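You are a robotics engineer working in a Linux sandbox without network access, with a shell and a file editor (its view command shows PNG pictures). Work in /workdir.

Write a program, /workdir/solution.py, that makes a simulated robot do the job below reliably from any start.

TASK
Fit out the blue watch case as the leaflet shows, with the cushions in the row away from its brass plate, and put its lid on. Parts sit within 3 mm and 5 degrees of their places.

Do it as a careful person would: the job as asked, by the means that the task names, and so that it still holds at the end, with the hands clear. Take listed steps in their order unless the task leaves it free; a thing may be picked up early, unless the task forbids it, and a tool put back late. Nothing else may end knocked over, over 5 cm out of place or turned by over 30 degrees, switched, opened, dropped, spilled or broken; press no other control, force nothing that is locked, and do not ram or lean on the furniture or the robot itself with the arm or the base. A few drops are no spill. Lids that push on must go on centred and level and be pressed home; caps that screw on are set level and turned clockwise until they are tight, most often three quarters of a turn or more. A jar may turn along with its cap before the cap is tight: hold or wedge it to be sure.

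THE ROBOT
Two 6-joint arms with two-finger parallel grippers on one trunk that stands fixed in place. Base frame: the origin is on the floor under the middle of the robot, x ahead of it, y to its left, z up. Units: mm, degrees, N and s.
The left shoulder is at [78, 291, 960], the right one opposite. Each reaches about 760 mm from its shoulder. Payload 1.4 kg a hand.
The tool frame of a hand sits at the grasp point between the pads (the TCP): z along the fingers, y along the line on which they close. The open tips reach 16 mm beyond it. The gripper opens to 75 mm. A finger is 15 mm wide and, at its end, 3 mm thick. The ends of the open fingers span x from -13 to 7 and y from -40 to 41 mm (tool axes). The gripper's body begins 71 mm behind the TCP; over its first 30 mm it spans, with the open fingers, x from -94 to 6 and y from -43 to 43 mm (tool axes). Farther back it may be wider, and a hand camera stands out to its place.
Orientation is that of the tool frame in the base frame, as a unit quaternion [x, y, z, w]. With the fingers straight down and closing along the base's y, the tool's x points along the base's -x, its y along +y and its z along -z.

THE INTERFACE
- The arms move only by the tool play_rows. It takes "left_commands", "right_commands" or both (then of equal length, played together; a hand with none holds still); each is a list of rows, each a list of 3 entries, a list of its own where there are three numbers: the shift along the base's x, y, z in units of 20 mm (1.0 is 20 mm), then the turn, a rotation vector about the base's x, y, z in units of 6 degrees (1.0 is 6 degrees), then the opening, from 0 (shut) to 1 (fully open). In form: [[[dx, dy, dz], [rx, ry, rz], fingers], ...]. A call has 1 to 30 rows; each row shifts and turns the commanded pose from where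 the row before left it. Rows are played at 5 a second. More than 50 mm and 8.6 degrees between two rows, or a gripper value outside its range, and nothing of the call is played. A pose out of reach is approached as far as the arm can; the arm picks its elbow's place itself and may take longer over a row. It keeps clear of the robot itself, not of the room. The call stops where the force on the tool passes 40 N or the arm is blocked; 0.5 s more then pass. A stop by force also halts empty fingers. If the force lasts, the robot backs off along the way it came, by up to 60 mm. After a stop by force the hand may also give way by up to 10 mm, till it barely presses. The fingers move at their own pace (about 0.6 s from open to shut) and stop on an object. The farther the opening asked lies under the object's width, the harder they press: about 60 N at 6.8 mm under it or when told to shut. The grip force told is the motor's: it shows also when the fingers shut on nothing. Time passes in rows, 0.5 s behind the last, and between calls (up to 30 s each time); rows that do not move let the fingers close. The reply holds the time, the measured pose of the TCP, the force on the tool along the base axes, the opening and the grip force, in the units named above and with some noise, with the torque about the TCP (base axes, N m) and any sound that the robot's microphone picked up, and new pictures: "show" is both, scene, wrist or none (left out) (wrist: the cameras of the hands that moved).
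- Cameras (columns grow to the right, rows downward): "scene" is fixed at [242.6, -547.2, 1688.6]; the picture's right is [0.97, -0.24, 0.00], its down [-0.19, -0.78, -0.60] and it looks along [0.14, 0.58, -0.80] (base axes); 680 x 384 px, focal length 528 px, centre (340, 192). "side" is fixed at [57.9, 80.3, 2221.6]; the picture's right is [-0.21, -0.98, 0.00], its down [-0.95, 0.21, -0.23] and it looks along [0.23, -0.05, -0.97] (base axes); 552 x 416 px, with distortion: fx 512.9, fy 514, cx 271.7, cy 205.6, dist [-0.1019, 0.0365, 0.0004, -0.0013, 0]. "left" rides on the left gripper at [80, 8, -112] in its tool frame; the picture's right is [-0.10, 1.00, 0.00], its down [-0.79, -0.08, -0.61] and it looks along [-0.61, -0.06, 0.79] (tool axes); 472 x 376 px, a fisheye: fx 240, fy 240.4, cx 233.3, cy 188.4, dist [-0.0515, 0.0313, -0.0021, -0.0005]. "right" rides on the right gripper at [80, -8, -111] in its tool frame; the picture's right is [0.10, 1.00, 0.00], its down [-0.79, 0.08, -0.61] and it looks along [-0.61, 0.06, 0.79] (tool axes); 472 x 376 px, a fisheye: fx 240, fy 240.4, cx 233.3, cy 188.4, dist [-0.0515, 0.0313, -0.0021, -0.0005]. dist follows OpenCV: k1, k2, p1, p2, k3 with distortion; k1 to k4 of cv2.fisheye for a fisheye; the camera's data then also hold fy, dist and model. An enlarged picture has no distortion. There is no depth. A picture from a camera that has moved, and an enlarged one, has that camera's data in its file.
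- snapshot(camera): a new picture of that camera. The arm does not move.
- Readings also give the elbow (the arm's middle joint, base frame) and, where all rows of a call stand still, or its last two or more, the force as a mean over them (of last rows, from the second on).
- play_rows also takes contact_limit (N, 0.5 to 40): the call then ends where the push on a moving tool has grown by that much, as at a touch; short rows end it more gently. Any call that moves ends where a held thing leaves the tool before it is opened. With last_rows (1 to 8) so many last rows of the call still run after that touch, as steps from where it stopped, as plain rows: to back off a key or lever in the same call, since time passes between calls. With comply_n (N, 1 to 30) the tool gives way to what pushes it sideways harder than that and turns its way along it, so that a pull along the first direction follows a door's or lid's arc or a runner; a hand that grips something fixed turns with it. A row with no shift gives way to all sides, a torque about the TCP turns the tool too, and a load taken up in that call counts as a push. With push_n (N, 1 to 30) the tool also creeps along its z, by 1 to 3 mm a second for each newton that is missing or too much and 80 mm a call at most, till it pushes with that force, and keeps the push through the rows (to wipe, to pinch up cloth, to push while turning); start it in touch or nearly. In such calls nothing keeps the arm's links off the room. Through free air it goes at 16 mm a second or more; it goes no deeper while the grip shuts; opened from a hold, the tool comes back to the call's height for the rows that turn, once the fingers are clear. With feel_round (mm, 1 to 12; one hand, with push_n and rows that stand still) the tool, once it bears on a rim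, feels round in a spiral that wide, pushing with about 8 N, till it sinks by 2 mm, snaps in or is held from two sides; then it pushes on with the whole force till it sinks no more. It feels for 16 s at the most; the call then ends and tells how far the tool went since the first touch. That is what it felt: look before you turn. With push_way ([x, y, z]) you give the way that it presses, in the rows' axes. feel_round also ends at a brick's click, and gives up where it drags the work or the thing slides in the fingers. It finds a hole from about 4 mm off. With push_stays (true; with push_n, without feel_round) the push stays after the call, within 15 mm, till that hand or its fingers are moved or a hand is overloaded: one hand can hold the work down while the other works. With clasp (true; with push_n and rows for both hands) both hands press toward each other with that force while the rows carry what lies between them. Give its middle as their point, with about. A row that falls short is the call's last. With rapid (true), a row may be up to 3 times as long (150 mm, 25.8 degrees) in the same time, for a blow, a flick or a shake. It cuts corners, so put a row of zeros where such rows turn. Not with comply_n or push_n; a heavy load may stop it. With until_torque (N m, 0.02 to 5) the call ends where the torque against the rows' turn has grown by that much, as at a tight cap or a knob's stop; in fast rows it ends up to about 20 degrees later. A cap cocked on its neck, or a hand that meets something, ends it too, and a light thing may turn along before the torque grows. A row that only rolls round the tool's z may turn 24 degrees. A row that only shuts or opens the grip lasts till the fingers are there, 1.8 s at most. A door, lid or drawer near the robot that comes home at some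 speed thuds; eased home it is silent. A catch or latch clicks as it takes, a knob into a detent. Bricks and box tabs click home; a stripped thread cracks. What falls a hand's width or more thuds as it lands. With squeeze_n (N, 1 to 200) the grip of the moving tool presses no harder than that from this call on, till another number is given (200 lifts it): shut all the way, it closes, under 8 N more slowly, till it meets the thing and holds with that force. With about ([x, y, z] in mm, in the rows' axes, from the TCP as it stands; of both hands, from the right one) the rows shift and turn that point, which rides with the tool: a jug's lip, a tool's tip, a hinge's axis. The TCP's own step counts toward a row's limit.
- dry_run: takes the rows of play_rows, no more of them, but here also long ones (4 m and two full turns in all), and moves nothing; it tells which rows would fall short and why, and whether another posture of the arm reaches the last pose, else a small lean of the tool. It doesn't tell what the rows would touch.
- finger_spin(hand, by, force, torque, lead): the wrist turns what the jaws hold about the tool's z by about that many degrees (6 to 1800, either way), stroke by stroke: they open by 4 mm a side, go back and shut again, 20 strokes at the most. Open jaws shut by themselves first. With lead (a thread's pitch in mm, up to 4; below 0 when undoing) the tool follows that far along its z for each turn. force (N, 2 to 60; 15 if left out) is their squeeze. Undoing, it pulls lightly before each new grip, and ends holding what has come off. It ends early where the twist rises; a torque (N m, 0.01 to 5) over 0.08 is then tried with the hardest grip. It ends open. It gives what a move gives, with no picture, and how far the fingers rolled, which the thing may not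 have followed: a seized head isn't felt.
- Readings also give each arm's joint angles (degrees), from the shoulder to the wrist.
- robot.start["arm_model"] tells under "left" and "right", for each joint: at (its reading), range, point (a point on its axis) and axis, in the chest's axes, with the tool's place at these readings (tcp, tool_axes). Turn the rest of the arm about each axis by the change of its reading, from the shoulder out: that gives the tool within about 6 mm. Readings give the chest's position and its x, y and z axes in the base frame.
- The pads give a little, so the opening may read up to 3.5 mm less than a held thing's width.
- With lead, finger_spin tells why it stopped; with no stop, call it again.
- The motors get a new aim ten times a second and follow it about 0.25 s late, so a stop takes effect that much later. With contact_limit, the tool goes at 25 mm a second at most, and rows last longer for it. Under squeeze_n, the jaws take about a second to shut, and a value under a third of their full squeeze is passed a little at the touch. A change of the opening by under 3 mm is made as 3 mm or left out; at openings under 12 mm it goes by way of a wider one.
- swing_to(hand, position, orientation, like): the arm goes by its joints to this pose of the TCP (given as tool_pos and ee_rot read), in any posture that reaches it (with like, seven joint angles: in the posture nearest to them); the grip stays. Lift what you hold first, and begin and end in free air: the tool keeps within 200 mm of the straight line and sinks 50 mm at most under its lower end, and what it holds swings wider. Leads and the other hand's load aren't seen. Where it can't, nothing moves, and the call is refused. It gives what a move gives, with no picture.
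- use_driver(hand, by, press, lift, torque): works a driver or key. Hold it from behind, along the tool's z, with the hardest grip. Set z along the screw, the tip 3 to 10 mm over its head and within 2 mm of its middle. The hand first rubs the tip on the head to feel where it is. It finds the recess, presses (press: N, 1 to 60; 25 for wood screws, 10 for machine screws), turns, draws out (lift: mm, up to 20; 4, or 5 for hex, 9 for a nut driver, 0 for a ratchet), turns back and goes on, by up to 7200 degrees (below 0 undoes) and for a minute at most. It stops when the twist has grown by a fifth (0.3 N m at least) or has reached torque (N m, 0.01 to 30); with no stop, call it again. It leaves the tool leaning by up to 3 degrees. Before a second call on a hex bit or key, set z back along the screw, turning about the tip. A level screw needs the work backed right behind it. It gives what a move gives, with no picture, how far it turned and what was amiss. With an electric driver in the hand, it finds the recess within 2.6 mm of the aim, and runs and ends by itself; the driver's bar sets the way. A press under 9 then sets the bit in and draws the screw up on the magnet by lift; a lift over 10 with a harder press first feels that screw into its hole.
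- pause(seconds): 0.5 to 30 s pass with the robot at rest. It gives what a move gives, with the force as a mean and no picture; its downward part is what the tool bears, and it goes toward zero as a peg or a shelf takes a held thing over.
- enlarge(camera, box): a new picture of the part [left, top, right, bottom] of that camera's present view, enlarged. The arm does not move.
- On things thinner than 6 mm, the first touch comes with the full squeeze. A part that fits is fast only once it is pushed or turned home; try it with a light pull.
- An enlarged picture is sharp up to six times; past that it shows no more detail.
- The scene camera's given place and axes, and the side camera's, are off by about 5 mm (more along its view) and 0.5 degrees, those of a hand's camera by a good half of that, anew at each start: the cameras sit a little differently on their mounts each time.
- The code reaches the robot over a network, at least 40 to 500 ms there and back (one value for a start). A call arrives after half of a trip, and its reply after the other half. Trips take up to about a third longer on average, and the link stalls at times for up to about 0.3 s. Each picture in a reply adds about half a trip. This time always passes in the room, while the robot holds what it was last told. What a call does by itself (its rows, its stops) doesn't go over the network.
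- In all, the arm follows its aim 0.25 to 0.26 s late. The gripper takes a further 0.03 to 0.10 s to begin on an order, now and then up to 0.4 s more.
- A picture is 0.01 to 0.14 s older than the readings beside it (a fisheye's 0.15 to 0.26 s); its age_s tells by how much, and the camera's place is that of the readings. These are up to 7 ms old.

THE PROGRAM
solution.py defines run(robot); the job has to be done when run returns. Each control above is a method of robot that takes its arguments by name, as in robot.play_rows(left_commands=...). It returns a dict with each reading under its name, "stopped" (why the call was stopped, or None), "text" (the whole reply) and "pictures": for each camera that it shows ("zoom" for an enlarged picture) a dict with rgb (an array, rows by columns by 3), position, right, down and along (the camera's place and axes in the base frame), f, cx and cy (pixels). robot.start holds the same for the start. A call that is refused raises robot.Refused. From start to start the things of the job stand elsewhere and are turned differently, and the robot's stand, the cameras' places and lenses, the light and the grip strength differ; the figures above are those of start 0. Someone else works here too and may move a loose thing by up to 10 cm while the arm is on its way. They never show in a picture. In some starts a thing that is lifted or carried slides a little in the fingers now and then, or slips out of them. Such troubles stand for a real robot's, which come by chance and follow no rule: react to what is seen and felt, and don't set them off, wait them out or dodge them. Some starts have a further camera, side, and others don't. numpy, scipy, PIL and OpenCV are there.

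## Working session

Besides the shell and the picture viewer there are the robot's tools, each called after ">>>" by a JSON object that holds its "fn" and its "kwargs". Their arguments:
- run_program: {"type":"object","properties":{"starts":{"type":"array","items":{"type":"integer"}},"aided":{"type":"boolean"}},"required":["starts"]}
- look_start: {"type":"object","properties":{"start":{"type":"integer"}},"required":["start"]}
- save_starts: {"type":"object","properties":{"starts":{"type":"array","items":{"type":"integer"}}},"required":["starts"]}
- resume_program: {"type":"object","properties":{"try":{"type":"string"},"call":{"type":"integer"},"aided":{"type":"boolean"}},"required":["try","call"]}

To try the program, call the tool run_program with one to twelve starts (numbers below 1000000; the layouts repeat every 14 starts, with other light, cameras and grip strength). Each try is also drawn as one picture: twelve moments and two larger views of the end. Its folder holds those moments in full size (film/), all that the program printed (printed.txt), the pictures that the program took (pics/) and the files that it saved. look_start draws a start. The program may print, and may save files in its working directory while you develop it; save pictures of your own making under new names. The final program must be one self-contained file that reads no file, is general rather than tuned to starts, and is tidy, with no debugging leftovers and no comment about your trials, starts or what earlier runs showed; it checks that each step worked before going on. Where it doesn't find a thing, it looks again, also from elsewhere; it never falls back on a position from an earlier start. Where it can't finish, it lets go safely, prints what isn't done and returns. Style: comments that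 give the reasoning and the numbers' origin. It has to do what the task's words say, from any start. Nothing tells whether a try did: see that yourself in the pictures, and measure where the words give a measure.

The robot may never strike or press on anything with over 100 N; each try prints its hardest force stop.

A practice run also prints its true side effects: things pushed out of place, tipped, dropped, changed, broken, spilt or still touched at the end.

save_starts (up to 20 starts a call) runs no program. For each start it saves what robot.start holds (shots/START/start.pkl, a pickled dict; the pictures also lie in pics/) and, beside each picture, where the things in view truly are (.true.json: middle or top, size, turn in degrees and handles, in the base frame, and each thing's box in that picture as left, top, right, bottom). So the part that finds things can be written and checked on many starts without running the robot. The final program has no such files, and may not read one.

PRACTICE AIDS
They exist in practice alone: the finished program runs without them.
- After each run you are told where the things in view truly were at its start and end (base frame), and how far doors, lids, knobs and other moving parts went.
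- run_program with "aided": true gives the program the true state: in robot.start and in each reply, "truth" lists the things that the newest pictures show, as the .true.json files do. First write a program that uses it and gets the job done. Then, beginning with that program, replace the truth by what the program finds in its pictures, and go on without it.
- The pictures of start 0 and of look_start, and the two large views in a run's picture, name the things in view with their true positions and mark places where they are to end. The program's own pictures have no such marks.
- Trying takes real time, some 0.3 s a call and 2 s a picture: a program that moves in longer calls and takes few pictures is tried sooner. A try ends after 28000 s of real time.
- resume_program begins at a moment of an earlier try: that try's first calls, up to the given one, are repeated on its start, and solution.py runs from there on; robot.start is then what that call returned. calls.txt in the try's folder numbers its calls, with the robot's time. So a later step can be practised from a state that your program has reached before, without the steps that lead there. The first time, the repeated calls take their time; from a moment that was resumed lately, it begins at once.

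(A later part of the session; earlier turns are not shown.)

```bash
cd /workdir && cat src/job.py
```

```text
from arm import *
# ------------------------------------------------------------------------------------------------
# The job
# ------------------------------------------------------------------------------------------------

PARK = {side: pose([270, sign * 450, 980], hand_axes(sign * 30, 0)) for side, sign in (('left', 1), ('right', -1))}
# Where the hands look from: x, y, z, heading, lean. The first four show the whole table.
VIEWS = [('left', 340, 260, 970, 0, 0), ('right', 340, -160, 970, 0, 0),
         ('left', 470, 260, 990, 0, 12), ('right', 470, -160, 990, 0, 12),
         ('left', 400, 420, 970, 20, 5), ('right', 400, -300, 970, -15, 5),
         ('left', 400, 110, 950, -25, 5), ('right', 400, -20, 950, 30, 5),
         ('left', 560, 330, 960, 0, 25), ('right', 560, -230, 960, 0, 25),
         ('left', 290, 200, 940, -20, -10), ('right', 290, -200, 940, 20, -10)]
SQUEEZE = {'cushion': 15, 'roll': 20, 'pad': 25, 'coffer': 25, 'case': 30}      # N; the others take the full grip


class Fitting:
    """How a held part goes into its seat.

    It has half a millimetre of play, and the arm strays by one or two. So it comes down tilted and
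    a little off to one side, till its low corner is between the walls, then slides over till that
    corner bears on them, and only then comes level. All the while it sways, to find the slots.
    """

    def __init__(self, case, arm, goal):
        self.case, self.arm, self.thing, self.goal = case, arm, arm.load, goal
        kind, x = self.thing.kind, goal[0, 3]
        near = np.sign(apply(inv(case.T) @ arm.hand.T, [50, 0, 0]) - apply(inv(case.T), arm.hand.T[:3, 3]))[:2]
        # The stages: the low corner's height, how far the part has slid toward that corner, the share of the tilt.
        slotted = [(42, 0, 1), (29.5, 0, 1), (22.5, 0, 1), (22.5, 3, 1), (18, 3, 0.8), (15, 3, 0.5), (8, 3, 0.2), (3, 2, 0)]
        boxed = [(42, -2.5, 1), (28, -2.5, 1), (28, 3, 1), (24, 3, 0), (3, 1, 0)]
        # The low side, and how much lower it is along x and y.
        low, dip, self.stages = {
            'long divider': ((near[0], 0), 14, slotted),
            'short divider': ((0, near[1]), 14, slotted),
            'cushion': ((0, 0), 0, [(42, 0, 0), (25, 0, 0), (3, 0, 0)]),
            'roll': ((np.sign(x - CELLS[0]), -1), (0, 7), boxed),
            'pad': ((1, -1), 6, boxed),
            'coffer': ((1, -1), 6, boxed),
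            'lid': ((near[0], -1), (7, 5), [(42, 2.5, 1), (31, 2.5, 1), (31, -3, 1), (24, -3, 0)])}[kind]
        self.low = np.r_[low, 0]
        self.foot = np.array(corners(*zip(self.thing.shape.low[:2], self.thing.shape.high[:2]), (0,)))
        size = np.ptp(apply(goal, self.foot), axis=0)[:2]
        self.tilt = np.degrees(np.cross(UP, np.r_[np.multiply(low, dip) / size, 0]))
        self.corner = np.r_[low * size / 2, 0]
        self.length = size.max()

    def target(self, height, slid, tilted, aside=0.0, swung=0.0):
        """The part's pose in the case at a stage, shifted aside or swung about its low corner by so many mm."""
        turn = UP * swung / self.length
        shift = self.low * slid + np.cross(UP, self.low) * aside - np.cross(turn, self.corner)
        T = nudged(self.goal, np.r_[shift, self.tilt * tilted + np.degrees(turn)])
        return raised(T, height - apply(T, self.foot)[:, 2].min())

    def jaws(self, *stage):
        return self.arm.jaws_for(self.case.T @ self.target(*stage))

    def offset(self):
        return twist_to(self.goal, inv(self.case.T) @ self.thing.T)

    def lag(self, stage):
        """How far a corner of the part has stayed above a stage."""
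        return (apply(inv(self.case.T) @ self.thing.T, self.foot) - apply(self.target(*stage), self.foot))[:, 2].max()

    def move(self, start, end, rows, aside=0.0, swung=0.0):
        shares = np.arange(1, rows + 1) / rows
        self.arm.trace([self.jaws(*(start + share * (end - start)), wave * aside, wave * swung)
                        for share, wave in zip(shares, np.sin(2 * np.pi * shares))])

    def enter(self, bottom):
        """Go through the stages down to that height. Tells whether the part came along."""
        stages, slotted = np.array(self.stages, float), 'divider' in self.thing.kind
        stages[:, 0] = np.maximum(stages[:, 0], bottom)
        self.arm.go(self.jaws(*stages[0]), SLOW / 2)
        dbg('  lined', twist_to(self.jaws(*stages[0]), self.arm.hand.jaws.T))
        self.arm.aim = self.arm.hand.read
        toward = np.sign(stages[-1, 1] - stages[0, 1])
        for index in range(1, len(stages)):
            start, end = stages[index - 1:index + 1]
            entering = self.stages[index][1] == self.stages[0][1]
            self.move(start, end, int(abs(end - start) @ [0.5, 0.5, 6]) + 2)
            for retry in range(4):
                dbg('  stage', index, retry, end, 'lag', self.lag(end), twist_to(self.target(*end), inv(self.case.T) @ self.thing.T), dbg_force(self.arm))
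                if self.lag(end) < 3.3 + max(self.goal[2, 3] - end[0], 0):
                    break
                if retry == 3:
                    return False
                start = end.copy()
                if not entering:
                    stages[index:, 1] += 1.5 * toward
                elif not slotted or end[0] < SHELL:
                    stages[index:, 1] -= 2.2 * toward
                self.move(start, end, 14, 4 * (entering and slotted), (4 if slotted else 1.5) * (not entering))
        return True


class Job:
    def __init__(self, robot):
        hands = []
        for side in PIVOT:
            hands.append(Hand(side, reading(robot.start, side), camera_pose(robot.start['pictures'][side])))
            hands[-1].set_gap(robot.start[side + '_finger_gap'])
        self.case, self.holder = Node('case'), Node('holder')
        self.parts = [Node(kind) for kind, _ in SEATS]
        # Big things are looked for first, as they hide the small ones and tell most about the hand's error.
        self.world = World(hands, [self.case, self.holder] + sorted(self.parts, key=lambda part: part.kind != 'lid'))
        for divider, y in zip(self.parts, HOLDER_SLOTS):
            divider.parent, divider.local = self.holder, pose([0, y, HOLDER_FOOT])
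            self.world.loosen(divider, [1, 0.3, 0.2, 1, 0.1, 0.2])
        self.arms = {hand: Arm(robot, self.world, hand) for hand in hands}
        self.planner = None
        self.seated = {}

    # -------------------------------------------------------------------------------------- seeing

    def missing(self):
        return [thing for thing in self.world.things if thing.local is None]

    def look(self, arm):
        """Take a picture and fit the world to it. What plainly isn't where it was is looked for anew."""
        world, hand = self.world, arm.hand
        picture = arm.picture()
        for thing in world.known():
            if thing.parent is None:
                world.loosen(thing, level(0.3, 0.15))
        if arm.load:    # it may slide in the fingers, but hardly across them
            world.loosen(arm.load, np.array([0.8, 0.1, 0.8, 0.2, 1.0, 0.2]) * (0.2 if 'divider' in arm.load.kind else 1))
        world.fit(picture, world.known() + hand.fingers)
        self.picture, self.colours = picture, Colours(picture)
        for thing in world.known():
            if thing.parent is None and not self.confirm(thing):
                dbg('lost', thing.kind, thing.T[:3, 3])
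                thing.local = None
        given_up = set()
        for thing in self.missing():
            if thing.kind not in given_up and not find(world, self.colours, thing):
                given_up.add(thing.kind)
        dbg_look(self, arm)

    def confirm(self, thing):
        """Follow a thing that has been nudged. False if the last picture should show it there, but doesn't."""
        world, family = self.world, self.world.family(thing)
        shown = self.colours.shown(family)
        share, count = world.match(self.picture, family)
        if shown < 0.5 or share > 0.7 or count < 15:
            return True
        before = world.save()
        world.loosen(thing, level(6, 8 if thing.shape.high[0] < 40 else 2))
        world.fit(self.picture, family)
        dbg('confirm', thing.kind, shown, share, count, world.match(self.picture, family))
        if world.match(self.picture, family)[0] > max(share + 0.1, 0.5):
            return True
        world.restore(before)
        return shown < 0.9 or share > 0.3

    def survey(self):
        for side, x, y, z, heading, lean in VIEWS:
            if not self.missing():
                break
            arm = next(arm for arm in self.arms.values() if arm.side == side)
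            self.travel(arm, pose([x, y, z], hand_axes(heading, lean)), 75)
            self.look(arm)
        if self.missing():
            raise Trouble('not found: ' + ', '.join(thing.kind for thing in self.missing()))

    def face_case(self):
        if self.case.T[0, 1] < 0:
            self.world.set(self.case, self.case.T @ pose(yaw=180), None, level(3, 1))

    # -------------------------------------------------------------------------------------- moving

    def travel(self, arm, jaws, opening=None):
        """One arm works at a time; the other waits at its own side."""
        leaflet = self.planner and self.planner.leaflet
        for other in self.arms.values():
            if other is not arm and norm(twist_to(other.hand.read, PARK[other.side])[:3]) > 40:
                other.travel(PARK[other.side], leaflet)
        arm.opening = opening or arm.opening
        arm.travel(jaws, leaflet)

    def take(self, arm, move):
        thing, world, hand = move.thing, self.world, arm.hand
        planned = thing.T
        self.travel(arm, raised(thing.T @ move.local, HOVER), opening(move.width))
        self.look(arm)
        if thing not in world.known() or norm(twist_to(planned, thing.T) * [1, 1, 1, 1, 1, 1]) > 20:
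            raise Trouble(f'the {thing.kind} has been moved')
        arm.go(raised(thing.T @ move.local, 16), 2 * SLOW)
        arm.go(thing.T @ move.local)
        dbg('grip error', twist_to(thing.T @ move.local, hand.jaws.T))
        arm.set_fingers(0, SQUEEZE.get(thing.kind, 200))
        world.loosen(thing, level(2, 12 if move.rough else 3))
        self.look(arm)
        dbg('gap', hand.gap, move.width, 'in hand', twist_to(inv(move.local), inv(hand.jaws.T) @ thing.T))
        if thing not in world.known() or not move.width / 4 < hand.gap < move.width + 4:
            raise Trouble(f'the grip on the {thing.kind} missed')
        world.set(thing, thing.T, hand, [0.5, 0.15, 0.5, 0.2, 0.3, 0.15])
        if thing is not self.case:
            arm.rise(20)

    def let_go(self, arm, width):
        arm.set_fingers(max(width + 6, 16))

    def put_down(self, arm, move):
        thing = move.thing

        def resting():
            """The jaws go where they were planned to; the thing keeps any turn that it took in them."""
            T = move.goal @ move.local @ inv(arm.hand.jaws.T) @ thing.T
            return arm.jaws_for(pose([T[0, 3], T[1, 3], TABLE_Z], yaw=yaw_of(T)))

        if thing is self.case:
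            arm.go(resting())
        else:
            self.travel(arm, raised(resting(), 25))
            self.look(arm)
            arm.go(raised(resting(), 8))
            arm.go(raised(resting(), -1), CREEP)
        T = thing.T
        dbg('put down at', twist_to(move.goal, T))
        self.let_go(arm, move.width)
        self.world.set(thing, pose([T[0, 3], T[1, 3], TABLE_Z], yaw=yaw_of(T)), None, level(2, 2))
        arm.rise(HOVER, 2 * SLOW)
        self.look(arm)

    def seat(self, arm, move):
        thing, world = move.thing, self.world
        self.travel(arm, arm.jaws_for(self.case.T @ raised(move.goal, RIM + 28 - move.goal[2, 3])))
        self.look(arm)
        fit = Fitting(self.case, arm, move.goal)
        for attempt in range(6):
            dbg('hover', fit.offset())
            arm.go(fit.jaws(RIM + 13, *fit.stages[0][1:]))
            self.look(arm)
            dbg('  seen', twist_to(fit.jaws(RIM + 13, *fit.stages[0][1:]), arm.hand.jaws.T), 'in hand', twist_to(inv(move.local), inv(arm.hand.jaws.T) @ thing.T))
            drop = self.planner.drop(thing, move.goal, (inv(thing.T) @ arm.hand.jaws.T)[None], np.array([move.width]))[0]
            entered = fit.enter(move.goal[2, 3] + (drop if drop else -3))
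            world.loosen(self.case, level(2, 0.7))
            self.look(arm)
            dbg('  down', entered, drop, fit.offset())
            if entered:
                break
            arm.go(fit.jaws(RIM + 22, *fit.stages[0][1:]), free=False)
            world.loosen(self.case, level(1, 0.5))
            self.look(arm)
        else:
            raise Trouble(f'the {thing.kind} would not go in')
        self.let_go(arm, move.width)
        world.set(thing, self.case.T @ move.goal, self.case, [1, 1, 2, 1, 1, 1])
        world.loosen(self.case, level(1, 0.5))
        arm.rise(HOVER, 2 * SLOW)
        self.look(arm)
        dbg('  seated', attempt, fit.offset(), world.match(self.picture, [thing]))
        self.seated[move.seat] = thing

    # ------------------------------------------------------------------------------------ deciding

    def next_move(self, seats):
        planner, kind = self.planner, SEATS[seats[0]][0]
        loose = [part for part in self.parts if part not in self.seated.values()]
        if not self.seated or planner.case_cost(self.case.T[None], seats[:1])[0] > 4:
            move = planner.shift_case(seats)
            if move.cost < -5:
                return move
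        things = [part for part in loose if part.kind == kind]
        move = planner.to_seat(things, seats[0])
        if np.isinf(move.cost):
            small = [part for part in loose if part.shape.high[0] < 40 and part is not things[0]]
            move = cheapest([move] + planner.make_room(things[0], small))
        return move

    def run(self):
        if not self.planner:
            self.survey()
            self.face_case()
            self.planner = Planner(self.world, self.case)
        while len(self.seated) < len(SEATS):
            dbg_checkpoint(self)
            self.survey()
            move = self.next_move([seat for seat in range(len(SEATS)) if seat not in self.seated])
            dbg_move(move)
            arm = self.arms[move.hand]
            try:
                self.take(arm, move)
            except Trouble as trouble:
                dbg('TROUBLE', trouble)
                arm.set_fingers(opening(move.width))
                arm.rise(HOVER)
                continue
            if move.seat is None:
                self.put_down(arm, move)
            else:
                self.seat(arm, move)


def run(robot):
    Job(robot).run()
```

```bash
cd /workdir && cat src/arm.py src/plan.py
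```

```text
from plan import *
# ------------------------------------------------------------------------------------------------
# Moving one arm. Goals are true poses of the jaws; the rows are differences of readings.
# ------------------------------------------------------------------------------------------------

FAST, SLOW, CREEP = 35.0, 8.0, 2.5      # mm a row; a degree counts like 5 mm
SAFE_Z = TABLE_Z + 75                   # 20 mm above the highest thing, the lid's strap
TRAIL = np.array([0.13, 0.42, 0.22, 0.25, 0.2, 0.14])   # degrees by which friction holds each joint back


class Trouble(Exception):
    """A step didn't go as planned. The job then takes stock and plans anew."""


def reading(reply, side):
    return pose(reply[side + '_tool_pos'], Rotation.from_quat(reply[side + '_ee_rot']).as_matrix())


def spaced(poses, pace):
    """Poses for the rows along a path. They start and end gently, or the soft arm would swing."""
    twists = np.array([twist_to(a, b) for a, b in zip(poses, poses[1:])])
    efforts = np.maximum(norm(twists[:, :3]), 5 * norm(twists[:, 3:])) / pace + 1e-9
    ends = np.cumsum(efforts)
    rows = np.arange(1.0, np.ceil(ends[-1] + min(2, ends[-1])) + 1)
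    speeds = np.minimum(np.minimum(rows, rows[::-1]), 3)
    marks = np.cumsum(speeds) / speeds.sum() * ends[-1]
    which = np.minimum(np.searchsorted(ends, marks), len(ends) - 1)
    return nudged(poses[which], twists[which] * (1 - (ends[which] - marks) / efforts[which])[:, None])


class Arm:
    def __init__(self, robot, world, hand):
        self.robot, self.world, self.hand, self.side = robot, world, hand, hand.kind
        self.opening = 75.0
        self.aim = hand.read        # what the arm would read if nothing held it back
        self.trail = np.zeros(6)

    @property
    def load(self):
        return next((thing for thing in self.world.known() if thing.parent is self.hand), None)

    def jaws_for(self, T):
        """Where the jaws are when their load is at T."""
        return T @ inv(self.load.local) @ self.hand.jaws.local

    def take_in(self, reply):
        self.world.moved(self.hand, reading(reply, self.side))
        self.hand.set_gap(reply[self.side + '_finger_gap'])

    def play(self, steps, **options):
        rows = [[(step[:3] / 20).tolist(), (step[3:] / 6).tolist(), self.opening / 75] for step in steps]
        for first in range(0, len(rows), 30):
            reply = self.robot.play_rows(**{self.side + '_commands': rows[first:first + 30]}, **options)
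            self.take_in(reply)
            if reply['stopped']:
                self.aim = self.hand.read
                raise Trouble(reply['stopped'])

    def follow(self, jaws, pace, free=True):
        """Go through these poses. In free air the rows start from the reading, which mends the last move's error."""
        path = np.concatenate([[self.hand.read if free else self.aim], self.hand.reading_for(np.array(jaws))])
        aims = np.concatenate([path[:1], spaced(path, pace)])
        steps = [twist_to(a, b) for a, b in zip(aims, aims[1:])] + [np.zeros(6)]
        # A joint that turns round stands still till its friction is taken up, so that much is added.
        joints = self.hand.effects(path[-1])[:, 6:12]
        turns = np.linalg.lstsq(joints, twist_to(*path[-2:]), rcond=None)[0]
        trail = np.clip(self.trail + 5 * turns, -TRAIL, TRAIL)
        steps[0] = steps[0] + joints @ (trail - self.trail)
        self.aim, self.trail = path[-1], trail
        self.play(steps)

    def press(self, jaws, force):
        """One row for each pose, while the tool sinks wherever it can. The poses' common height doesn't matter."""
        aims = self.hand.reading_for(np.array(jaws))
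        aims = [self.hand.read, *raised(aims, self.hand.read[2, 3] - aims[0, 2, 3])]
        self.play([twist_to(a, b) for a, b in zip(aims, aims[1:])], push_n=force, push_way=[0, 0, -1])
        self.aim = self.hand.read

    def go(self, jaws, pace=SLOW, free=True):
        self.follow([jaws], pace, free)

    def rise(self, height, pace=SLOW):
        self.go(raised(self.hand.jaws.T, height), pace)

    def set_fingers(self, opening, squeeze=None):
        self.opening = min(opening, 75.0)
        self.play(np.zeros((2, 6)), **({'squeeze_n': squeeze} if squeeze else {}))

    def settle(self):
        """Wait till the arm has stopped swinging; a picture is older than the readings beside it."""
        for _ in range(8):
            before = self.hand.read
            self.take_in(self.robot.pause(seconds=0.5))
            if norm(twist_to(before, self.hand.read)[:3]) < 0.35:
                break

    def picture(self):
        self.settle()
        data = self.robot.snapshot(camera=self.side)['pictures'][self.side]
        self.world.moved(self.hand, camera_pose(data) @ inv(self.hand.mount))
        return Picture(data, self.hand)

    def travel(self, goal, leaflet):
        """Up, across and down. The wrist's three joints each turn evenly, so none passes its end."""
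        hand, pivot = self.hand, PIVOT[self.side]
        ends, share = np.array([hand.jaws.T, goal]), np.linspace(0, 1, 21)[:, None]
        wrists = apply(ends, WRIST)
        wrist = wrists[0] + share * (wrists[1] - wrists[0])
        out = unit((wrist - pivot) * [1, 1, 0])
        down = np.array([hand_axes(np.degrees(np.arctan2(y, x)), 0) for x, y, _ in out])
        angles = Rotation.from_matrix(np.swapaxes(down[[0, -1]], 1, 2) @ ends[:, :3, :3]).as_euler('YXZ')
        axes = down @ Rotation.from_euler('YXZ', angles[0] + share * (angles[1] - angles[0])).as_matrix()
        path = pose(wrist - axes @ WRIST, axes)
        points = hand_points(self.opening)
        if self.load:
            points = np.vstack([points, apply(inv(hand.jaws.T) @ self.load.T, self.load.shape.points)])
        path[:, 2, 3] += np.maximum(SAFE_Z - apply(path, points)[..., 2].min(1), 0)
        for _ in range(20):     # draw the path in where it is out of reach or near the leaflet
            tight = (hand.spare(path) < 8) & (norm(apply(path, WRIST) - pivot) > 450)
            tight |= clearance(apply(path, points), [leaflet] if leaflet else []) < 10
            path[:, :3, 3] -= 6 * out * np.minimum(np.convolve(tight, [0.5, 1, 0.5], 'same'), 1)[:, None]
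        self.follow([*path, goal], FAST)
        if norm(twist_to(hand.jaws.T, goal)[:3]) > 30:
            raise Trouble(f'the {self.side} arm fell short of its goal')
from find import *
# ------------------------------------------------------------------------------------------------
# Planning: which hand takes a thing how, and where it puts it
# ------------------------------------------------------------------------------------------------

# The leaflet's steps, in the case's axes: the brass plate is on the side of -y.
CELLS = (-90, -30, 30, 90)
SEATS = ([('long divider', pose([0, 0, FLOOR]))]
         + [('short divider', pose([x, 0, FLOOR], yaw=90)) for x in (-PITCH, 0, PITCH)]
         + [('cushion', pose([x, 30, FLOOR])) for x in CELLS]
         + [('roll', pose([CELLS[0] + x, -30, FLOOR])) for x in (-18.6, 18.6, 0)]
         + [('pad', pose([CELLS[1], -30, FLOOR])), ('coffer', pose([CELLS[3], -30, FLOOR])),
            ('lid', pose([0, 0, SHELL]))])

ROUGH = 3           # a hold of this cost only serves to fetch a thing from the end of the arm's reach
# Where the fingertips go on each kind: x, y, z, the headings, the width between the pads, a cost. The
# jaws close across the heading and turn a thing square if that is askew. At heading 0 the camera
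# is on the side of -x. Each hold also serves after the turns that leave the thing alike.
HOLDS = {
    'long divider': [(x, 0, z, (0,), 4, abs(x + 22) / 50) for x, z in
                     ((-90, 9), (-75, 9), (-45, 13.5), (-20, 9), (15, 9), (45, 13.5), (75, 9))],
    'short divider': [(x, 0, 13.5, (0,), 4, abs(x - 30) / 80) for x in (-42, -26, 30, 42)],
    'cushion': [(0, 0, 26, (90,), 44, 0), (0, 0, 26, (0,), 54.5, 0.5),
                (0, 0, 26, (68, 112), 54, ROUGH), (0, 0, 26, both(22), 60, ROUGH)],
    'roll': [(0, 0, 25, (90,), 17.5, 0), (0, 0, 25, (0,), 55, 0.5), (0, 0, 25, (68, 112), 25, ROUGH)],
    'pad': [(0, 0, 26, (0,), 55, 0)],
    'coffer': [(0, 0, 17, (0,), 55, 0)],
    'lid': [(x, 0, 42, (0,), 16, abs(x) / 10) for x in (-10, 0, 10)]
           + [(x, 0, 40, (-22, 0, 22), 22, ROUGH) for x in both(22)],
    'case': [(x, y, 20, (0,), 8.5, abs(x) / 90) for x in CELLS for y in both(62.2)]
            + [(x, y, 20, (90,), 8.5, 1) for x in both(122.2) for y in both(30)],
}
LEANS = (-10, 0, 10, 20, 28, 35, 42, 48, 54, 60, 66)
TIP = 16.0          # from the TCP to the fingertips
PLAY = 8.0          # the jaws open this much wider than a thing, on each side
HOVER = 45.0        # a hand looks from this far above where it grips or lets go

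# The leaflet leans back behind the case; this is the room that it may take, with y away from the robot.
LEAFLET = Shape(Solid(prism([(95, 0), (300, 0), (300, 250), (220, 250)], both(170)) @ rot([0, 0, -90]), 'paper'))


def alike(kind):
    """The turns after which a kind looks the same."""
    return [pose(yaw=yaw) for yaw in range(0, 360, SYMMETRY.get(kind, 180))]


class Grips:
    """All ways to hold a kind: the jaws' poses in its axes, their widths and costs."""

    def __init__(self, kind):
        rows = [(turn @ pose([x, y, z], hand_axes(heading, lean)) @ pose([0, 0, -TIP]), width, cost < ROUGH,
                 cost + ((lean - 12) / 22) ** 2)       # a little lean shows both the thing and its place best
                for x, y, z, headings, width, cost in HOLDS[kind]
                for turn in alike(kind) for heading in headings for lean in LEANS]
        self.local, self.width, self.seating, self.cost = map(np.array, zip(*rows))
        if kind in ('cushion', 'roll'):     # they have play along the case's x, so the jaws must centre them that way
            self.seating &= abs(self.local[:, 0, 1]) > 0.5


GRIPS = {kind: Grips(kind) for kind in HOLDS}


def opening(width):
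    return min(width + 2 * PLAY, 75.0)


def hand_points(gap):
    """Points on the hand in the tool's axes. Those on its body and camera lie 6 mm outside them."""
    stations = np.vstack([np.linspace(*FINGER[:2], 9), np.linspace(*FINGER[1:], 7)[1:]])
    fingers = [(x, side * (gap / 2 + y), z) for z, x0, x1, y0, y1 in stations
               for x in (x0, x1) for y in (y0, y1) for side in both(1)]
    body = corners((-100, -60, -20, 16), (-62, -31, 0, 31, 62), (-58, -105))
    camera = corners((62, 80, 98), (-26, -9, 9, 26), (-94, -112, -130))
    return np.array(fingers + body + camera)


def outline(shape):
    """Points every 10 mm round a shape's footprint, a little above its foot."""
    low, high = shape.low, shape.high
    xs, ys = (np.linspace(low[k], high[k], int((high[k] - low[k]) / 10) + 2) for k in (0, 1))
    return np.array(corners(xs, ys[[0, -1]], (8, 20)) + corners(xs[[0, -1]], ys, (8, 20)))


def clearance(points, obstacles, enough=12.0):
    """The least distance of each set of points from the obstacles, as far as it is under enough."""
    flat = points.reshape(-1, 3)
    least = np.full(len(flat), enough)
    for shape, T in obstacles:
        local = apply(inv(T), flat)
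        near = np.flatnonzero(((local > shape.low - enough) & (local < shape.high + enough)).all(1))
        for solid in shape.solids if len(near) else ():
            distance = (local[near] @ solid.planes[:, :3].T + solid.planes[:, 3]).max(1)
            least[near] = np.minimum(least[near], distance)
    return least.reshape(points.shape[:-1]).min(-1)


def reach_cost(hand, jaws, rise=HOVER):
    """Nothing with 35 mm to spare. A nearly stretched arm swings, and has no room for corrections."""
    spare = np.minimum(hand.spare(jaws), hand.spare(raised(jaws, rise)))
    return np.where(spare > 3, (np.maximum(35 - spare, 0) / 12) ** 2, np.inf)


class Move:
    """One carry: a hand holds a thing by a grip, and takes it to a goal (in the case's axes for a seat)."""

    def __init__(self, cost, hand, thing, grip, goal, seat=None):
        grips = GRIPS[thing.kind]
        self.cost, self.hand, self.thing, self.goal, self.seat = cost, hand, thing, goal, seat
        self.local, self.width, self.rough = grips.local[grip], grips.width[grip], not grips.seating[grip]


def cheapest(moves):
    return min(moves, key=lambda move: move.cost)


class Planner:
    def __init__(self, world, case):
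        self.world, self.case = world, case
        self.leaflet = (LEAFLET, case.T @ pose(yaw=0 if case.T[0, 1] > 0 else 180))
        # The table is known to be there wherever things stood at first, and between them.
        feet = np.vstack([apply(thing.T, outline(thing.shape))[:, :2] for thing in world.known()])
        self.table, self.bounds = ConvexHull(feet).equations, (feet.min(0), feet.max(0))

    def obstacles(self, without=()):
        return [(thing.shape, thing.T) for thing in self.world.known() if thing not in without] + [self.leaflet]

    def on_table(self, points, over=0.0):
        return (points[..., :2] @ self.table[:, :2].T + self.table[:, 2]).max((-1, -2)) < over

    @staticmethod
    def room(jaws, gaps, obstacles):
        """The hand's clearance from the table and the obstacles, at each pose and opening."""
        least = np.zeros(len(jaws))
        for gap in set(gaps):
            points = apply(jaws[gaps == gap], hand_points(gap))
            least[gaps == gap] = np.minimum(clearance(points, obstacles), points[..., 2].min(1) - TABLE_Z)
        return least

    def table_cost(self, hand, kind, T, obstacles, usable=True):
        """For each grip, the cost of taking or leaving a thing that rests at T."""
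        grips = GRIPS[kind]
        jaws = T[..., None, :, :] @ grips.local
        cost = np.where(usable, reach_cost(hand, jaws), np.inf)
        open_to = np.broadcast_to([opening(width) for width in grips.width], cost.shape)
        maybe = np.isfinite(cost)
        room = self.room(jaws[maybe], open_to[maybe], obstacles)
        cost[maybe] += np.where(room > 2, np.maximum(6 - room, 0), np.inf)
        return cost

    def drop(self, thing, goal, local, width):
        """How far above a seat the hand must let go, for its fingers to stay off the walls and the other parts."""
        heights = np.arange(0.0, 30)
        jaws = (self.case.T @ pose(np.outer(heights, UP)) @ goal)[:, None] @ local
        gaps = np.broadcast_to(width + (12 if 'divider' in thing.kind else 3), jaws.shape[:2])
        room = self.room(jaws.reshape(-1, 4, 4), gaps.ravel(), self.obstacles([thing])).reshape(gaps.shape)
        return np.where(room[-1] > 0.5, ((room <= 0.5) * (heights + 1)[:, None]).max(0), np.inf)

    def seat_costs(self, thing, seat):
        """The seat's poses that look alike, and for each hand the cost of each of them with each grip."""
        grips = GRIPS[thing.kind]
        goals = np.array([SEATS[seat][1] @ turn for turn in alike(thing.kind)])
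        costs = {}
        for hand in self.world.hands:
            costs[hand] = np.where(grips.seating, reach_cost(hand, (self.case.T @ goals)[:, None] @ grips.local, 60), np.inf)
            for goal, cost in zip(goals, costs[hand]):
                maybe = np.isfinite(cost)
                if maybe.any():
                    drop = self.drop(thing, goal, grips.local[maybe], grips.width[maybe])
                    cost[maybe] += np.where(drop < 22, drop / 8, np.inf) + grips.cost[maybe]
        return goals, costs

    def take_costs(self, thing, without=()):
        obstacles = self.obstacles(without)
        return {hand: self.table_cost(hand, thing.kind, thing.T, obstacles) for hand in self.world.hands}

    def to_seat(self, things, seat):
        """The best first move that brings one of these things to a seat, directly or by way of a free spot."""
        goals, seating = self.seat_costs(things[0], seat)
        taking = {thing: self.take_costs(thing) for thing in things}
        moves = []
        for thing in things:
            for hand, cost in taking[thing].items():
                total = seating[hand] + cost
                goal, grip = np.unravel_index(total.argmin(), total.shape)
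                moves.append(Move(total.min(), hand, thing, grip, goals[goal], seat))
        least = min(cost.min() for cost in seating.values())
        if 'divider' not in things[0].kind and cheapest(moves).cost > least + 3:    # a divider can't stand on its own
            grips = GRIPS[things[0].kind]
            moves += self.to_spot(min(things, key=lambda thing: np.min([*taking[thing].values()] + grips.cost)), seat)
        return cheapest(moves)

    def to_spot(self, thing, seat):
        """For each hand, the best move of a thing to a free spot from which it is easy to seat."""
        seating = {hand: cost.min(0) for hand, cost in self.seat_costs(thing, seat)[1].items()}
        least = np.min([*seating.values()])
        spots, obstacles = self.free_spots(thing), self.obstacles([thing])
        onward = np.min([self.table_cost(hand, thing.kind, spots, obstacles, cost < least + 3) + cost
                         for hand, cost in seating.items()], (0, 2))
        moves = []
        for hand, first in self.take_costs(thing).items():
            first = first + GRIPS[thing.kind].cost
            total = (self.table_cost(hand, thing.kind, spots, obstacles, first < first.min() + 4) + first) / 2
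            # Where no spot will do at once, one that is nearer to the robot is a step forward.
            total += (np.minimum(onward, 15 + spots[:, 0, 3] / 20) + norm(spots[:, :3, 3] - thing.T[:3, 3]) / 400)[:, None] + 2
            if total.size:
                spot, grip = np.unravel_index(total.argmin(), total.shape)
                moves.append(Move(total.min(), hand, thing, grip, spots[spot]))
        return moves

    def make_room(self, thing, others):
        """Moves that take away the one of the other parts that is most in the way of the best grip on a thing."""
        grips = GRIPS[thing.kind]
        cost = np.min([*self.take_costs(thing, others).values()], 0) + grips.cost
        if not others or not np.isfinite(cost).any():
            return []
        points = apply(thing.T @ grips.local[cost.argmin()], hand_points(opening(grips.width[cost.argmin()])))
        other = min(others, key=lambda other: clearance(points, [(other.shape, other.T)]))
        return self.to_spot(other, [kind for kind, _ in SEATS].index(other.kind))

    def free_spots(self, thing):
        """Level poses on the table, anywhere and close by, with 15 mm of room round the thing."""
        rng = self.world.rng
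        places = np.vstack([rng.uniform(*self.bounds, (3000, 2)), rng.normal(thing.T[:2, 3], 60, (1000, 2))])
        yaws = np.r_[rng.uniform(0, 360, 3000), rng.normal(yaw_of(thing.T), 30, 1000)]
        spots = rng.permutation(pose(np.c_[places, np.full(4000, TABLE_Z)], yaw=yaws))
        spots = spots[self.on_table(apply(spots, 0.6 * thing.shape.points))]
        return spots[clearance(apply(spots, outline(thing.shape)), self.obstacles([thing]), 20) >= 15][:400]

    def case_cost(self, poses, seats):
        """How awkward the remaining seats are to reach, for each pose of the case."""
        total = np.zeros(len(poses))
        for seat in seats:
            kind, place = SEATS[seat]
            grips, costs = GRIPS[kind], []
            loose = [thing for thing in self.world.known() if thing.kind == kind and thing.parent is not self.case]
            for hand in self.world.hands:
                cost = np.where(grips.seating, grips.cost, np.inf)
                if 'divider' in kind:       # these go in as they were taken from the holder
                    cost += self.table_cost(hand, kind, loose[0].T, self.obstacles())
                usable = np.flatnonzero(cost < 6)
                for turn in alike(kind) if 'divider' in kind else alike(kind)[:1]:
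                    jaws = (poses @ place @ turn)[:, None] @ grips.local[usable]
                    costs.append((reach_cost(hand, jaws, 60) + cost[usable]).min(1, initial=np.inf))
            total += np.minimum(np.min(costs, 0), 60 if seat == seats[0] else 15)
        return total

    def shift_case(self, seats):
        """The best slide of the case for the remaining seats; its cost is what it gains, with a minus sign."""
        case, rng = self.case, self.world.rng
        others, rim = self.obstacles(self.world.family(case)), outline(case.shape)
        twists = rng.normal(size=(3000, 6)) * [1, 1, 0, 0, 0, 0.3] * rng.choice([15, 40, 90], (3000, 1))
        keep_off = min(clearance(apply(case.T, rim), others), 8)
        for share in (1, 0.75, 0.5, 0.25):
            points = apply(nudged(case.T, share * twists), rim)
            twists = twists[self.on_table(points, 10) & (clearance(points, others) >= (8 if share == 1 else keep_off - 1))]
        twists = np.vstack([np.zeros(6), twists[:200]])
        poses = nudged(case.T, twists)
        cost = self.case_cost(poses, seats) + (norm(twists[:, :3]) + 3 * abs(twists[:, 5])) / 40
        moves = []
        for index in np.argsort(cost)[:10]:
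            for hand in self.world.hands:
                total = (self.table_cost(hand, 'case', case.T, self.obstacles())
                         + self.table_cost(hand, 'case', poses[index], others) + GRIPS['case'].cost)
                moves.append(Move(cost[index] - cost[0] + total.min() / 3, hand, case, total.argmin(), poses[index]))
        return cheapest(moves)
```

```bash
cd /workdir && cat src/geo.py src/shapes.py src/kin.py
```

```text
import itertools

import cv2
import numpy as np
from scipy.linalg import block_diag
from scipy.ndimage import gaussian_filter1d, maximum_filter
from scipy.spatial import ConvexHull
from scipy.spatial.transform import Rotation

# ------------------------------------------------------------------------------------------------
# Poses: 4 x 4 matrices, in mm and degrees. A twist is a shift followed by a rotation vector.
# ------------------------------------------------------------------------------------------------

UP = np.array([0.0, 0.0, 1.0])


def rot(vector):
    matrices = Rotation.from_rotvec(np.reshape(vector, (-1, 3)), degrees=True).as_matrix()
    return matrices.reshape(np.shape(vector) + (3,))


def rotvec(matrix):
    return Rotation.from_matrix(matrix[:3, :3]).as_rotvec(degrees=True)


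def pose(place=(0, 0, 0), axes=None, yaw=0.0):
    """One pose, or a stack of them for a stack of places."""
    T = np.tile(np.eye(4), np.shape(place)[:-1] + (1, 1))
    T[..., :3, :3] = rot(np.multiply.outer(yaw, UP)) if axes is None else axes
    T[..., :3, 3] = place
    return T


def inv(T):
    return np.linalg.inv(T)


def apply(T, points):
    """Points carried by one pose, or by each of a stack of poses."""
    if T.ndim > 2 and np.ndim(points) > 1:
        return points @ np.swapaxes(T[..., :3, :3], -1, -2) + T[..., None, :3, 3]
    return np.asarray(points, float) @ np.swapaxes(T[..., :3, :3], -1, -2) + T[..., :3, 3]


def nudged(T, twist):
    """T shifted and turned about its own origin, along the axes that T is given in."""
    return pose(T[..., :3, 3] + twist[..., :3], rot(twist[..., 3:]) @ T[..., :3, :3])


def twist_to(A, B):
    """The twist for which nudged(A, twist) is B."""
    return np.r_[B[:3, 3] - A[:3, 3], rotvec(B[:3, :3] @ A[:3, :3].T)]


def raised(T, height):
    return pose([0, 0, height]) @ T


def yaw_of(T):
    return np.degrees(np.arctan2(T[1, 0], T[0, 0]))


def wrap(angle, period=360.0):
    return (angle + period / 2) % period - period / 2


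def dot(a, b):
    return (a * b).sum(-1)


def norm(v):
    return np.linalg.norm(v, axis=-1)


def unit(v):
    return v / (norm(v)[..., None] + 1e-12)
from geo import *
# ------------------------------------------------------------------------------------------------
# Shapes: a few convex solids each, with the origin under the thing's middle. All sizes were
# measured in enlarged pictures of the hand cameras.
# ------------------------------------------------------------------------------------------------

TABLE_Z = 740.0
MAT = 0.8                       # things stand this deep in the cutting mat
FLOOR, SHELL, RIM = 6.0, 29.0, 36.0     # heights in the case: floor, blue shell, tan liner
PITCH = 60.0                    # of the slots in the liner
HOLDER_SLOTS = (48.0, 16.0, -16.0, -48.0)   # the long divider stands in the first
HOLDER_FOOT = 8.0

# Colours of faces that look up, in the light in which the mat has the first of them.
COLOURS = {'mat': (86, 90, 90), 'wood': (195, 148, 85), 'paper': (195, 188, 175), 'tan': (152, 128, 90),
           'blue': (50, 62, 79), 'brown': (120, 88, 58), 'steel': (150, 143, 131), 'red': (120, 48, 47),
           'grey': (80, 80, 78), 'green': (52, 91, 61), 'cream': (200, 186, 158), 'black': (70, 68, 66),
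           'brass': (165, 132, 60), 'strap': (140, 92, 58)}
PAINTS = list(COLOURS)


class Solid:
    """The convex hull of some points: its faces for rays and clearances, its edges for matching."""

    def __init__(self, points, paint, matched=True):
        self.points = np.asarray(points, float)
        self.paint = PAINTS.index(paint)
        hull = ConvexHull(self.points)
        self.planes = hull.equations[np.unique(hull.equations.round(4), axis=0, return_index=True)[1]]
        self.low, self.high = self.points.min(0), self.points.max(0)
        self.centre = (self.low + self.high) / 2
        self.radius = norm(self.points - self.centre).max()
        self.edges = []
        for a, (ends, neighbours) in enumerate(zip(hull.simplices, hull.neighbors)):
            for k, b in enumerate(neighbours):
                na, nb = hull.equations[a, :3], hull.equations[b, :3]
                if matched and a < b and na @ nb < 0.9999:
                    self.edges.append(np.r_[self.points[np.delete(ends, k)].ravel(), na, nb])


class Shape:
    def __init__(self, *solids):
        self.solids = solids
        self.points = np.vstack([s.points for s in solids])
        self.low, self.high = self.points.min(0), self.points.max(0)
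        self.edges = np.array([e for s in solids for e in s.edges]).reshape(-1, 4, 3)


def corners(xs, ys, zs):
    return list(itertools.product(xs, ys, zs))


def both(half):
    return -half, half


def prism(outline, ys):
    return [(x, y, z) for x, z in outline for y in ys]


def rounded(hx, hy, radius, zs):
    return [(sx * (hx - radius + radius * np.cos(a)), sy * (hy - radius + radius * np.sin(a)), z)
            for a in np.linspace(0, np.pi / 2, 4) for sx in both(1) for sy in both(1) for z in zs]


def stud(x, y, radius, zs):
    return Solid([(x + radius * np.cos(a), y + radius * np.sin(a), z)
                  for a in np.arange(12) * np.pi / 6 for z in zs], 'brass')


def pieces(half, cuts, width):
    """What is left of the stretch from -half to half between cuts of that width."""
    ends = [-half] + [cut + side * width / 2 for cut in sorted(cuts) for side in both(1)] + [half]
    return zip(ends[::2], ends[1::2])


def case_shape():
    """236 x 116 inside. The liner is 3.5 thick, with slots of 5 whose mouths flare by 1."""
    solids = [Solid(corners(both(121.5), both(61.5), (1, FLOOR)), 'tan'),
              Solid(corners(both(22), (-67.5, -66.5), (8, 24)), 'brass', matched=False)]
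    shell = np.array(rounded(126.5, 66.5, 3, (0, SHELL)))
    for axis, inner, half, slots in ((1, 58, 121.5, (-PITCH, 0, PITCH)), (0, 118, 61.5, (0,))):
        for side in both(1):
            outside = shell[shell[:, axis] * side > 0]
            inside = outside.copy()
            inside[:, axis] = side * (inner + 3.5)
            solids.append(Solid(np.vstack([outside, inside]), 'blue'))
            faces = (side * inner, side * (inner + 3.5))
            for (a, b), (c, d) in zip(pieces(half, slots, 5), pieces(half, slots, 7)):
                piece = np.array(corners((a, b), faces, (FLOOR, RIM - 1)) + corners((c, d), faces, (RIM,)))
                solids.append(Solid(piece[:, [1 - axis, axis, 2]], 'tan'))
    return Shape(*solids)


def divider_shape(half, notches, whole, notched):
    return Shape(Solid(corners(both(half), both(2), whole), 'brown'),
                 *[Solid(corners(xs, both(2), notched), 'brown') for xs in pieces(half, notches, 5)])


def cushion_shape(radius=8.6):
    points = []
    for a in np.linspace(0, np.pi / 2, 5):
        inset, rise = radius * (1 - np.cos(a)), radius * (1 - np.sin(a))
        points += rounded(21.9 - inset, 27 - inset, radius - inset, (rise, 42.5 - rise))
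    return Shape(Solid(np.unique(np.round(points, 6), axis=0), 'cream'))


def roll_shape(radius=8.7):
    crown = [(radius * np.cos(a), 41.2 - radius + radius * np.sin(a)) for a in np.linspace(0, np.pi, 13)]
    return Shape(Solid(prism(crown + [(-radius, 0), (radius, 0)], both(27.5)), 'red'))


def lid_shape():
    """The strap is 16 wide and 4 thick, and arches 27 above the lid."""
    arch = [(61, 32.5), (44, 32.5), (29, 50.3), (0, 55.5)]
    links = [[(side * x, z - down) for x, z in ends for down in (0, 4)]
             for side in both(1) for ends in zip(arch, arch[1:])]
    return Shape(Solid(rounded(126.4, 66.5, 3, (0, 28.5)), 'blue'),
                 *[Solid(prism(link, both(8.1)), 'strap') for link in links])


def holder_shape():
    return Shape(Solid(corners(both(50), both(60), (0, 4.7)), 'steel'),
                 *[Solid(corners((x - 6, x + 6), ys, (4.7, 17.7)), 'steel')
                   for x in both(42) for ys in pieces(60, HOLDER_SLOTS, 6)])


# A finger at its tip, knee and root, in the tool's axes: z, from x, to x, inner y, outer y.
FINGER = ((16, -5, 6.2, 0, 2.8), (-12, -29, 7.1, 0.5, 7.2), (-58, -90, 9.9, 1.9, 23.2))


def finger_shape(side):
    tip, knee, root = [corners((x0, x1), (side * y0, side * y1), (z,)) for z, x0, x1, y0, y1 in FINGER]
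    return Shape(Solid(tip + knee, 'black'), Solid(knee + root, 'black'))


SHAPES = {
    'case': case_shape(), 'lid': lid_shape(), 'holder': holder_shape(),
    'long divider': divider_shape(120.7, (-PITCH, 0, PITCH), (0, 13.6), (13.6, 27.7)),
    'short divider': divider_shape(60.8, (0,), (14.2, 27.7), (0, 14.2)),
    'cushion': cushion_shape(), 'roll': roll_shape(),
    'pad': Shape(Solid(corners(both(27.4), both(27.4), (0, 39.7)), 'grey'),
                 *[stud(x, y, 3.3, (39, 39.9)) for x in both(11.8) for y in both(11.8)]),
    'coffer': Shape(Solid(corners(both(27.45), both(27.45), (0, 29.6)), 'green'), stud(0, 0, 6.4, (29.6, 42))),
    'finger -': finger_shape(-1), 'finger +': finger_shape(1),
    'palm': Shape(Solid(corners((-94, 11), both(62), (-101, -56)), 'black', matched=False),
                  Solid(corners((-80, -8), both(36), (-260, -101)), 'black', matched=False)),
}
from geo import *
# ------------------------------------------------------------------------------------------------
# The arm's geometry, as robot.start["arm_model"] gives it for both arms
# ------------------------------------------------------------------------------------------------

PIVOT = {'left': np.array([60.0, 300.0, 960.0]), 'right': np.array([60.0, -300.0, 960.0])}
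SHOULDER, UPPER_ARM, FOREARM, KNUCKLE = 20.0, 264.0, 252.25, 74.0
WRIST = np.array([-44.0, 0.0, -166.3])      # where the last two axes cross, in the tool's axes


def hand_axes(heading, lean):
    """Fingers down and leaning forward, toward heading, about the line on which they close."""
    return rot([0, 0, heading]) @ rot([0, -lean, 0]) @ np.diag([-1.0, 1.0, -1.0])


def posture(side, T):
    """For tool poses: a point on each joint's axis, the axes, and the reach that is left (mm)."""
    wrist, z = apply(T, WRIST), T[..., :3, 2]
    out = unit((wrist - PIVOT[side]) * [1, 1, 0])
    across = np.cross(UP, out)
    link = unit(z - across * dot(z, across)[..., None])
    knuckle, shoulder = wrist - KNUCKLE * link, PIVOT[side] + SHOULDER * out
    span = knuckle - shoulder
    bend = np.arccos(np.clip((dot(span, span) - UPPER_ARM ** 2 - FOREARM ** 2) / (2 * UPPER_ARM * FOREARM), -1, 1))
    lift = (np.arctan2(dot(span, out), span[..., 2])
            - np.arctan2(FOREARM * np.sin(bend), UPPER_ARM + FOREARM * np.cos(bend)))
    elbow = shoulder + UPPER_ARM * (np.sin(lift)[..., None] * out + np.cos(lift)[..., None] * UP)
    swivel = np.cross(across, link)
    elbow_angle = np.degrees(bend) + 13.8       # the forearm is cranked by this much
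    pitch = wrap(np.degrees(np.arctan2(dot(link, out), link[..., 2]) - lift) - elbow_angle)
    roll = np.degrees(np.arctan2(dot(np.cross(swivel, T[..., :3, 0]), z), dot(swivel, T[..., :3, 0])))
    # A degree to a joint's end counts like 3 mm to the stretched arm.
    spare = np.min([UPPER_ARM + FOREARM - norm(span), 3 * (88 - abs(pitch)), 3 * (118 - abs(roll)),
                    3 * (165 - elbow_angle)], 0)
    return (PIVOT[side], shoulder, elbow, knuckle, wrist, wrist), (UP, across, across, across, swivel, z), spare
```

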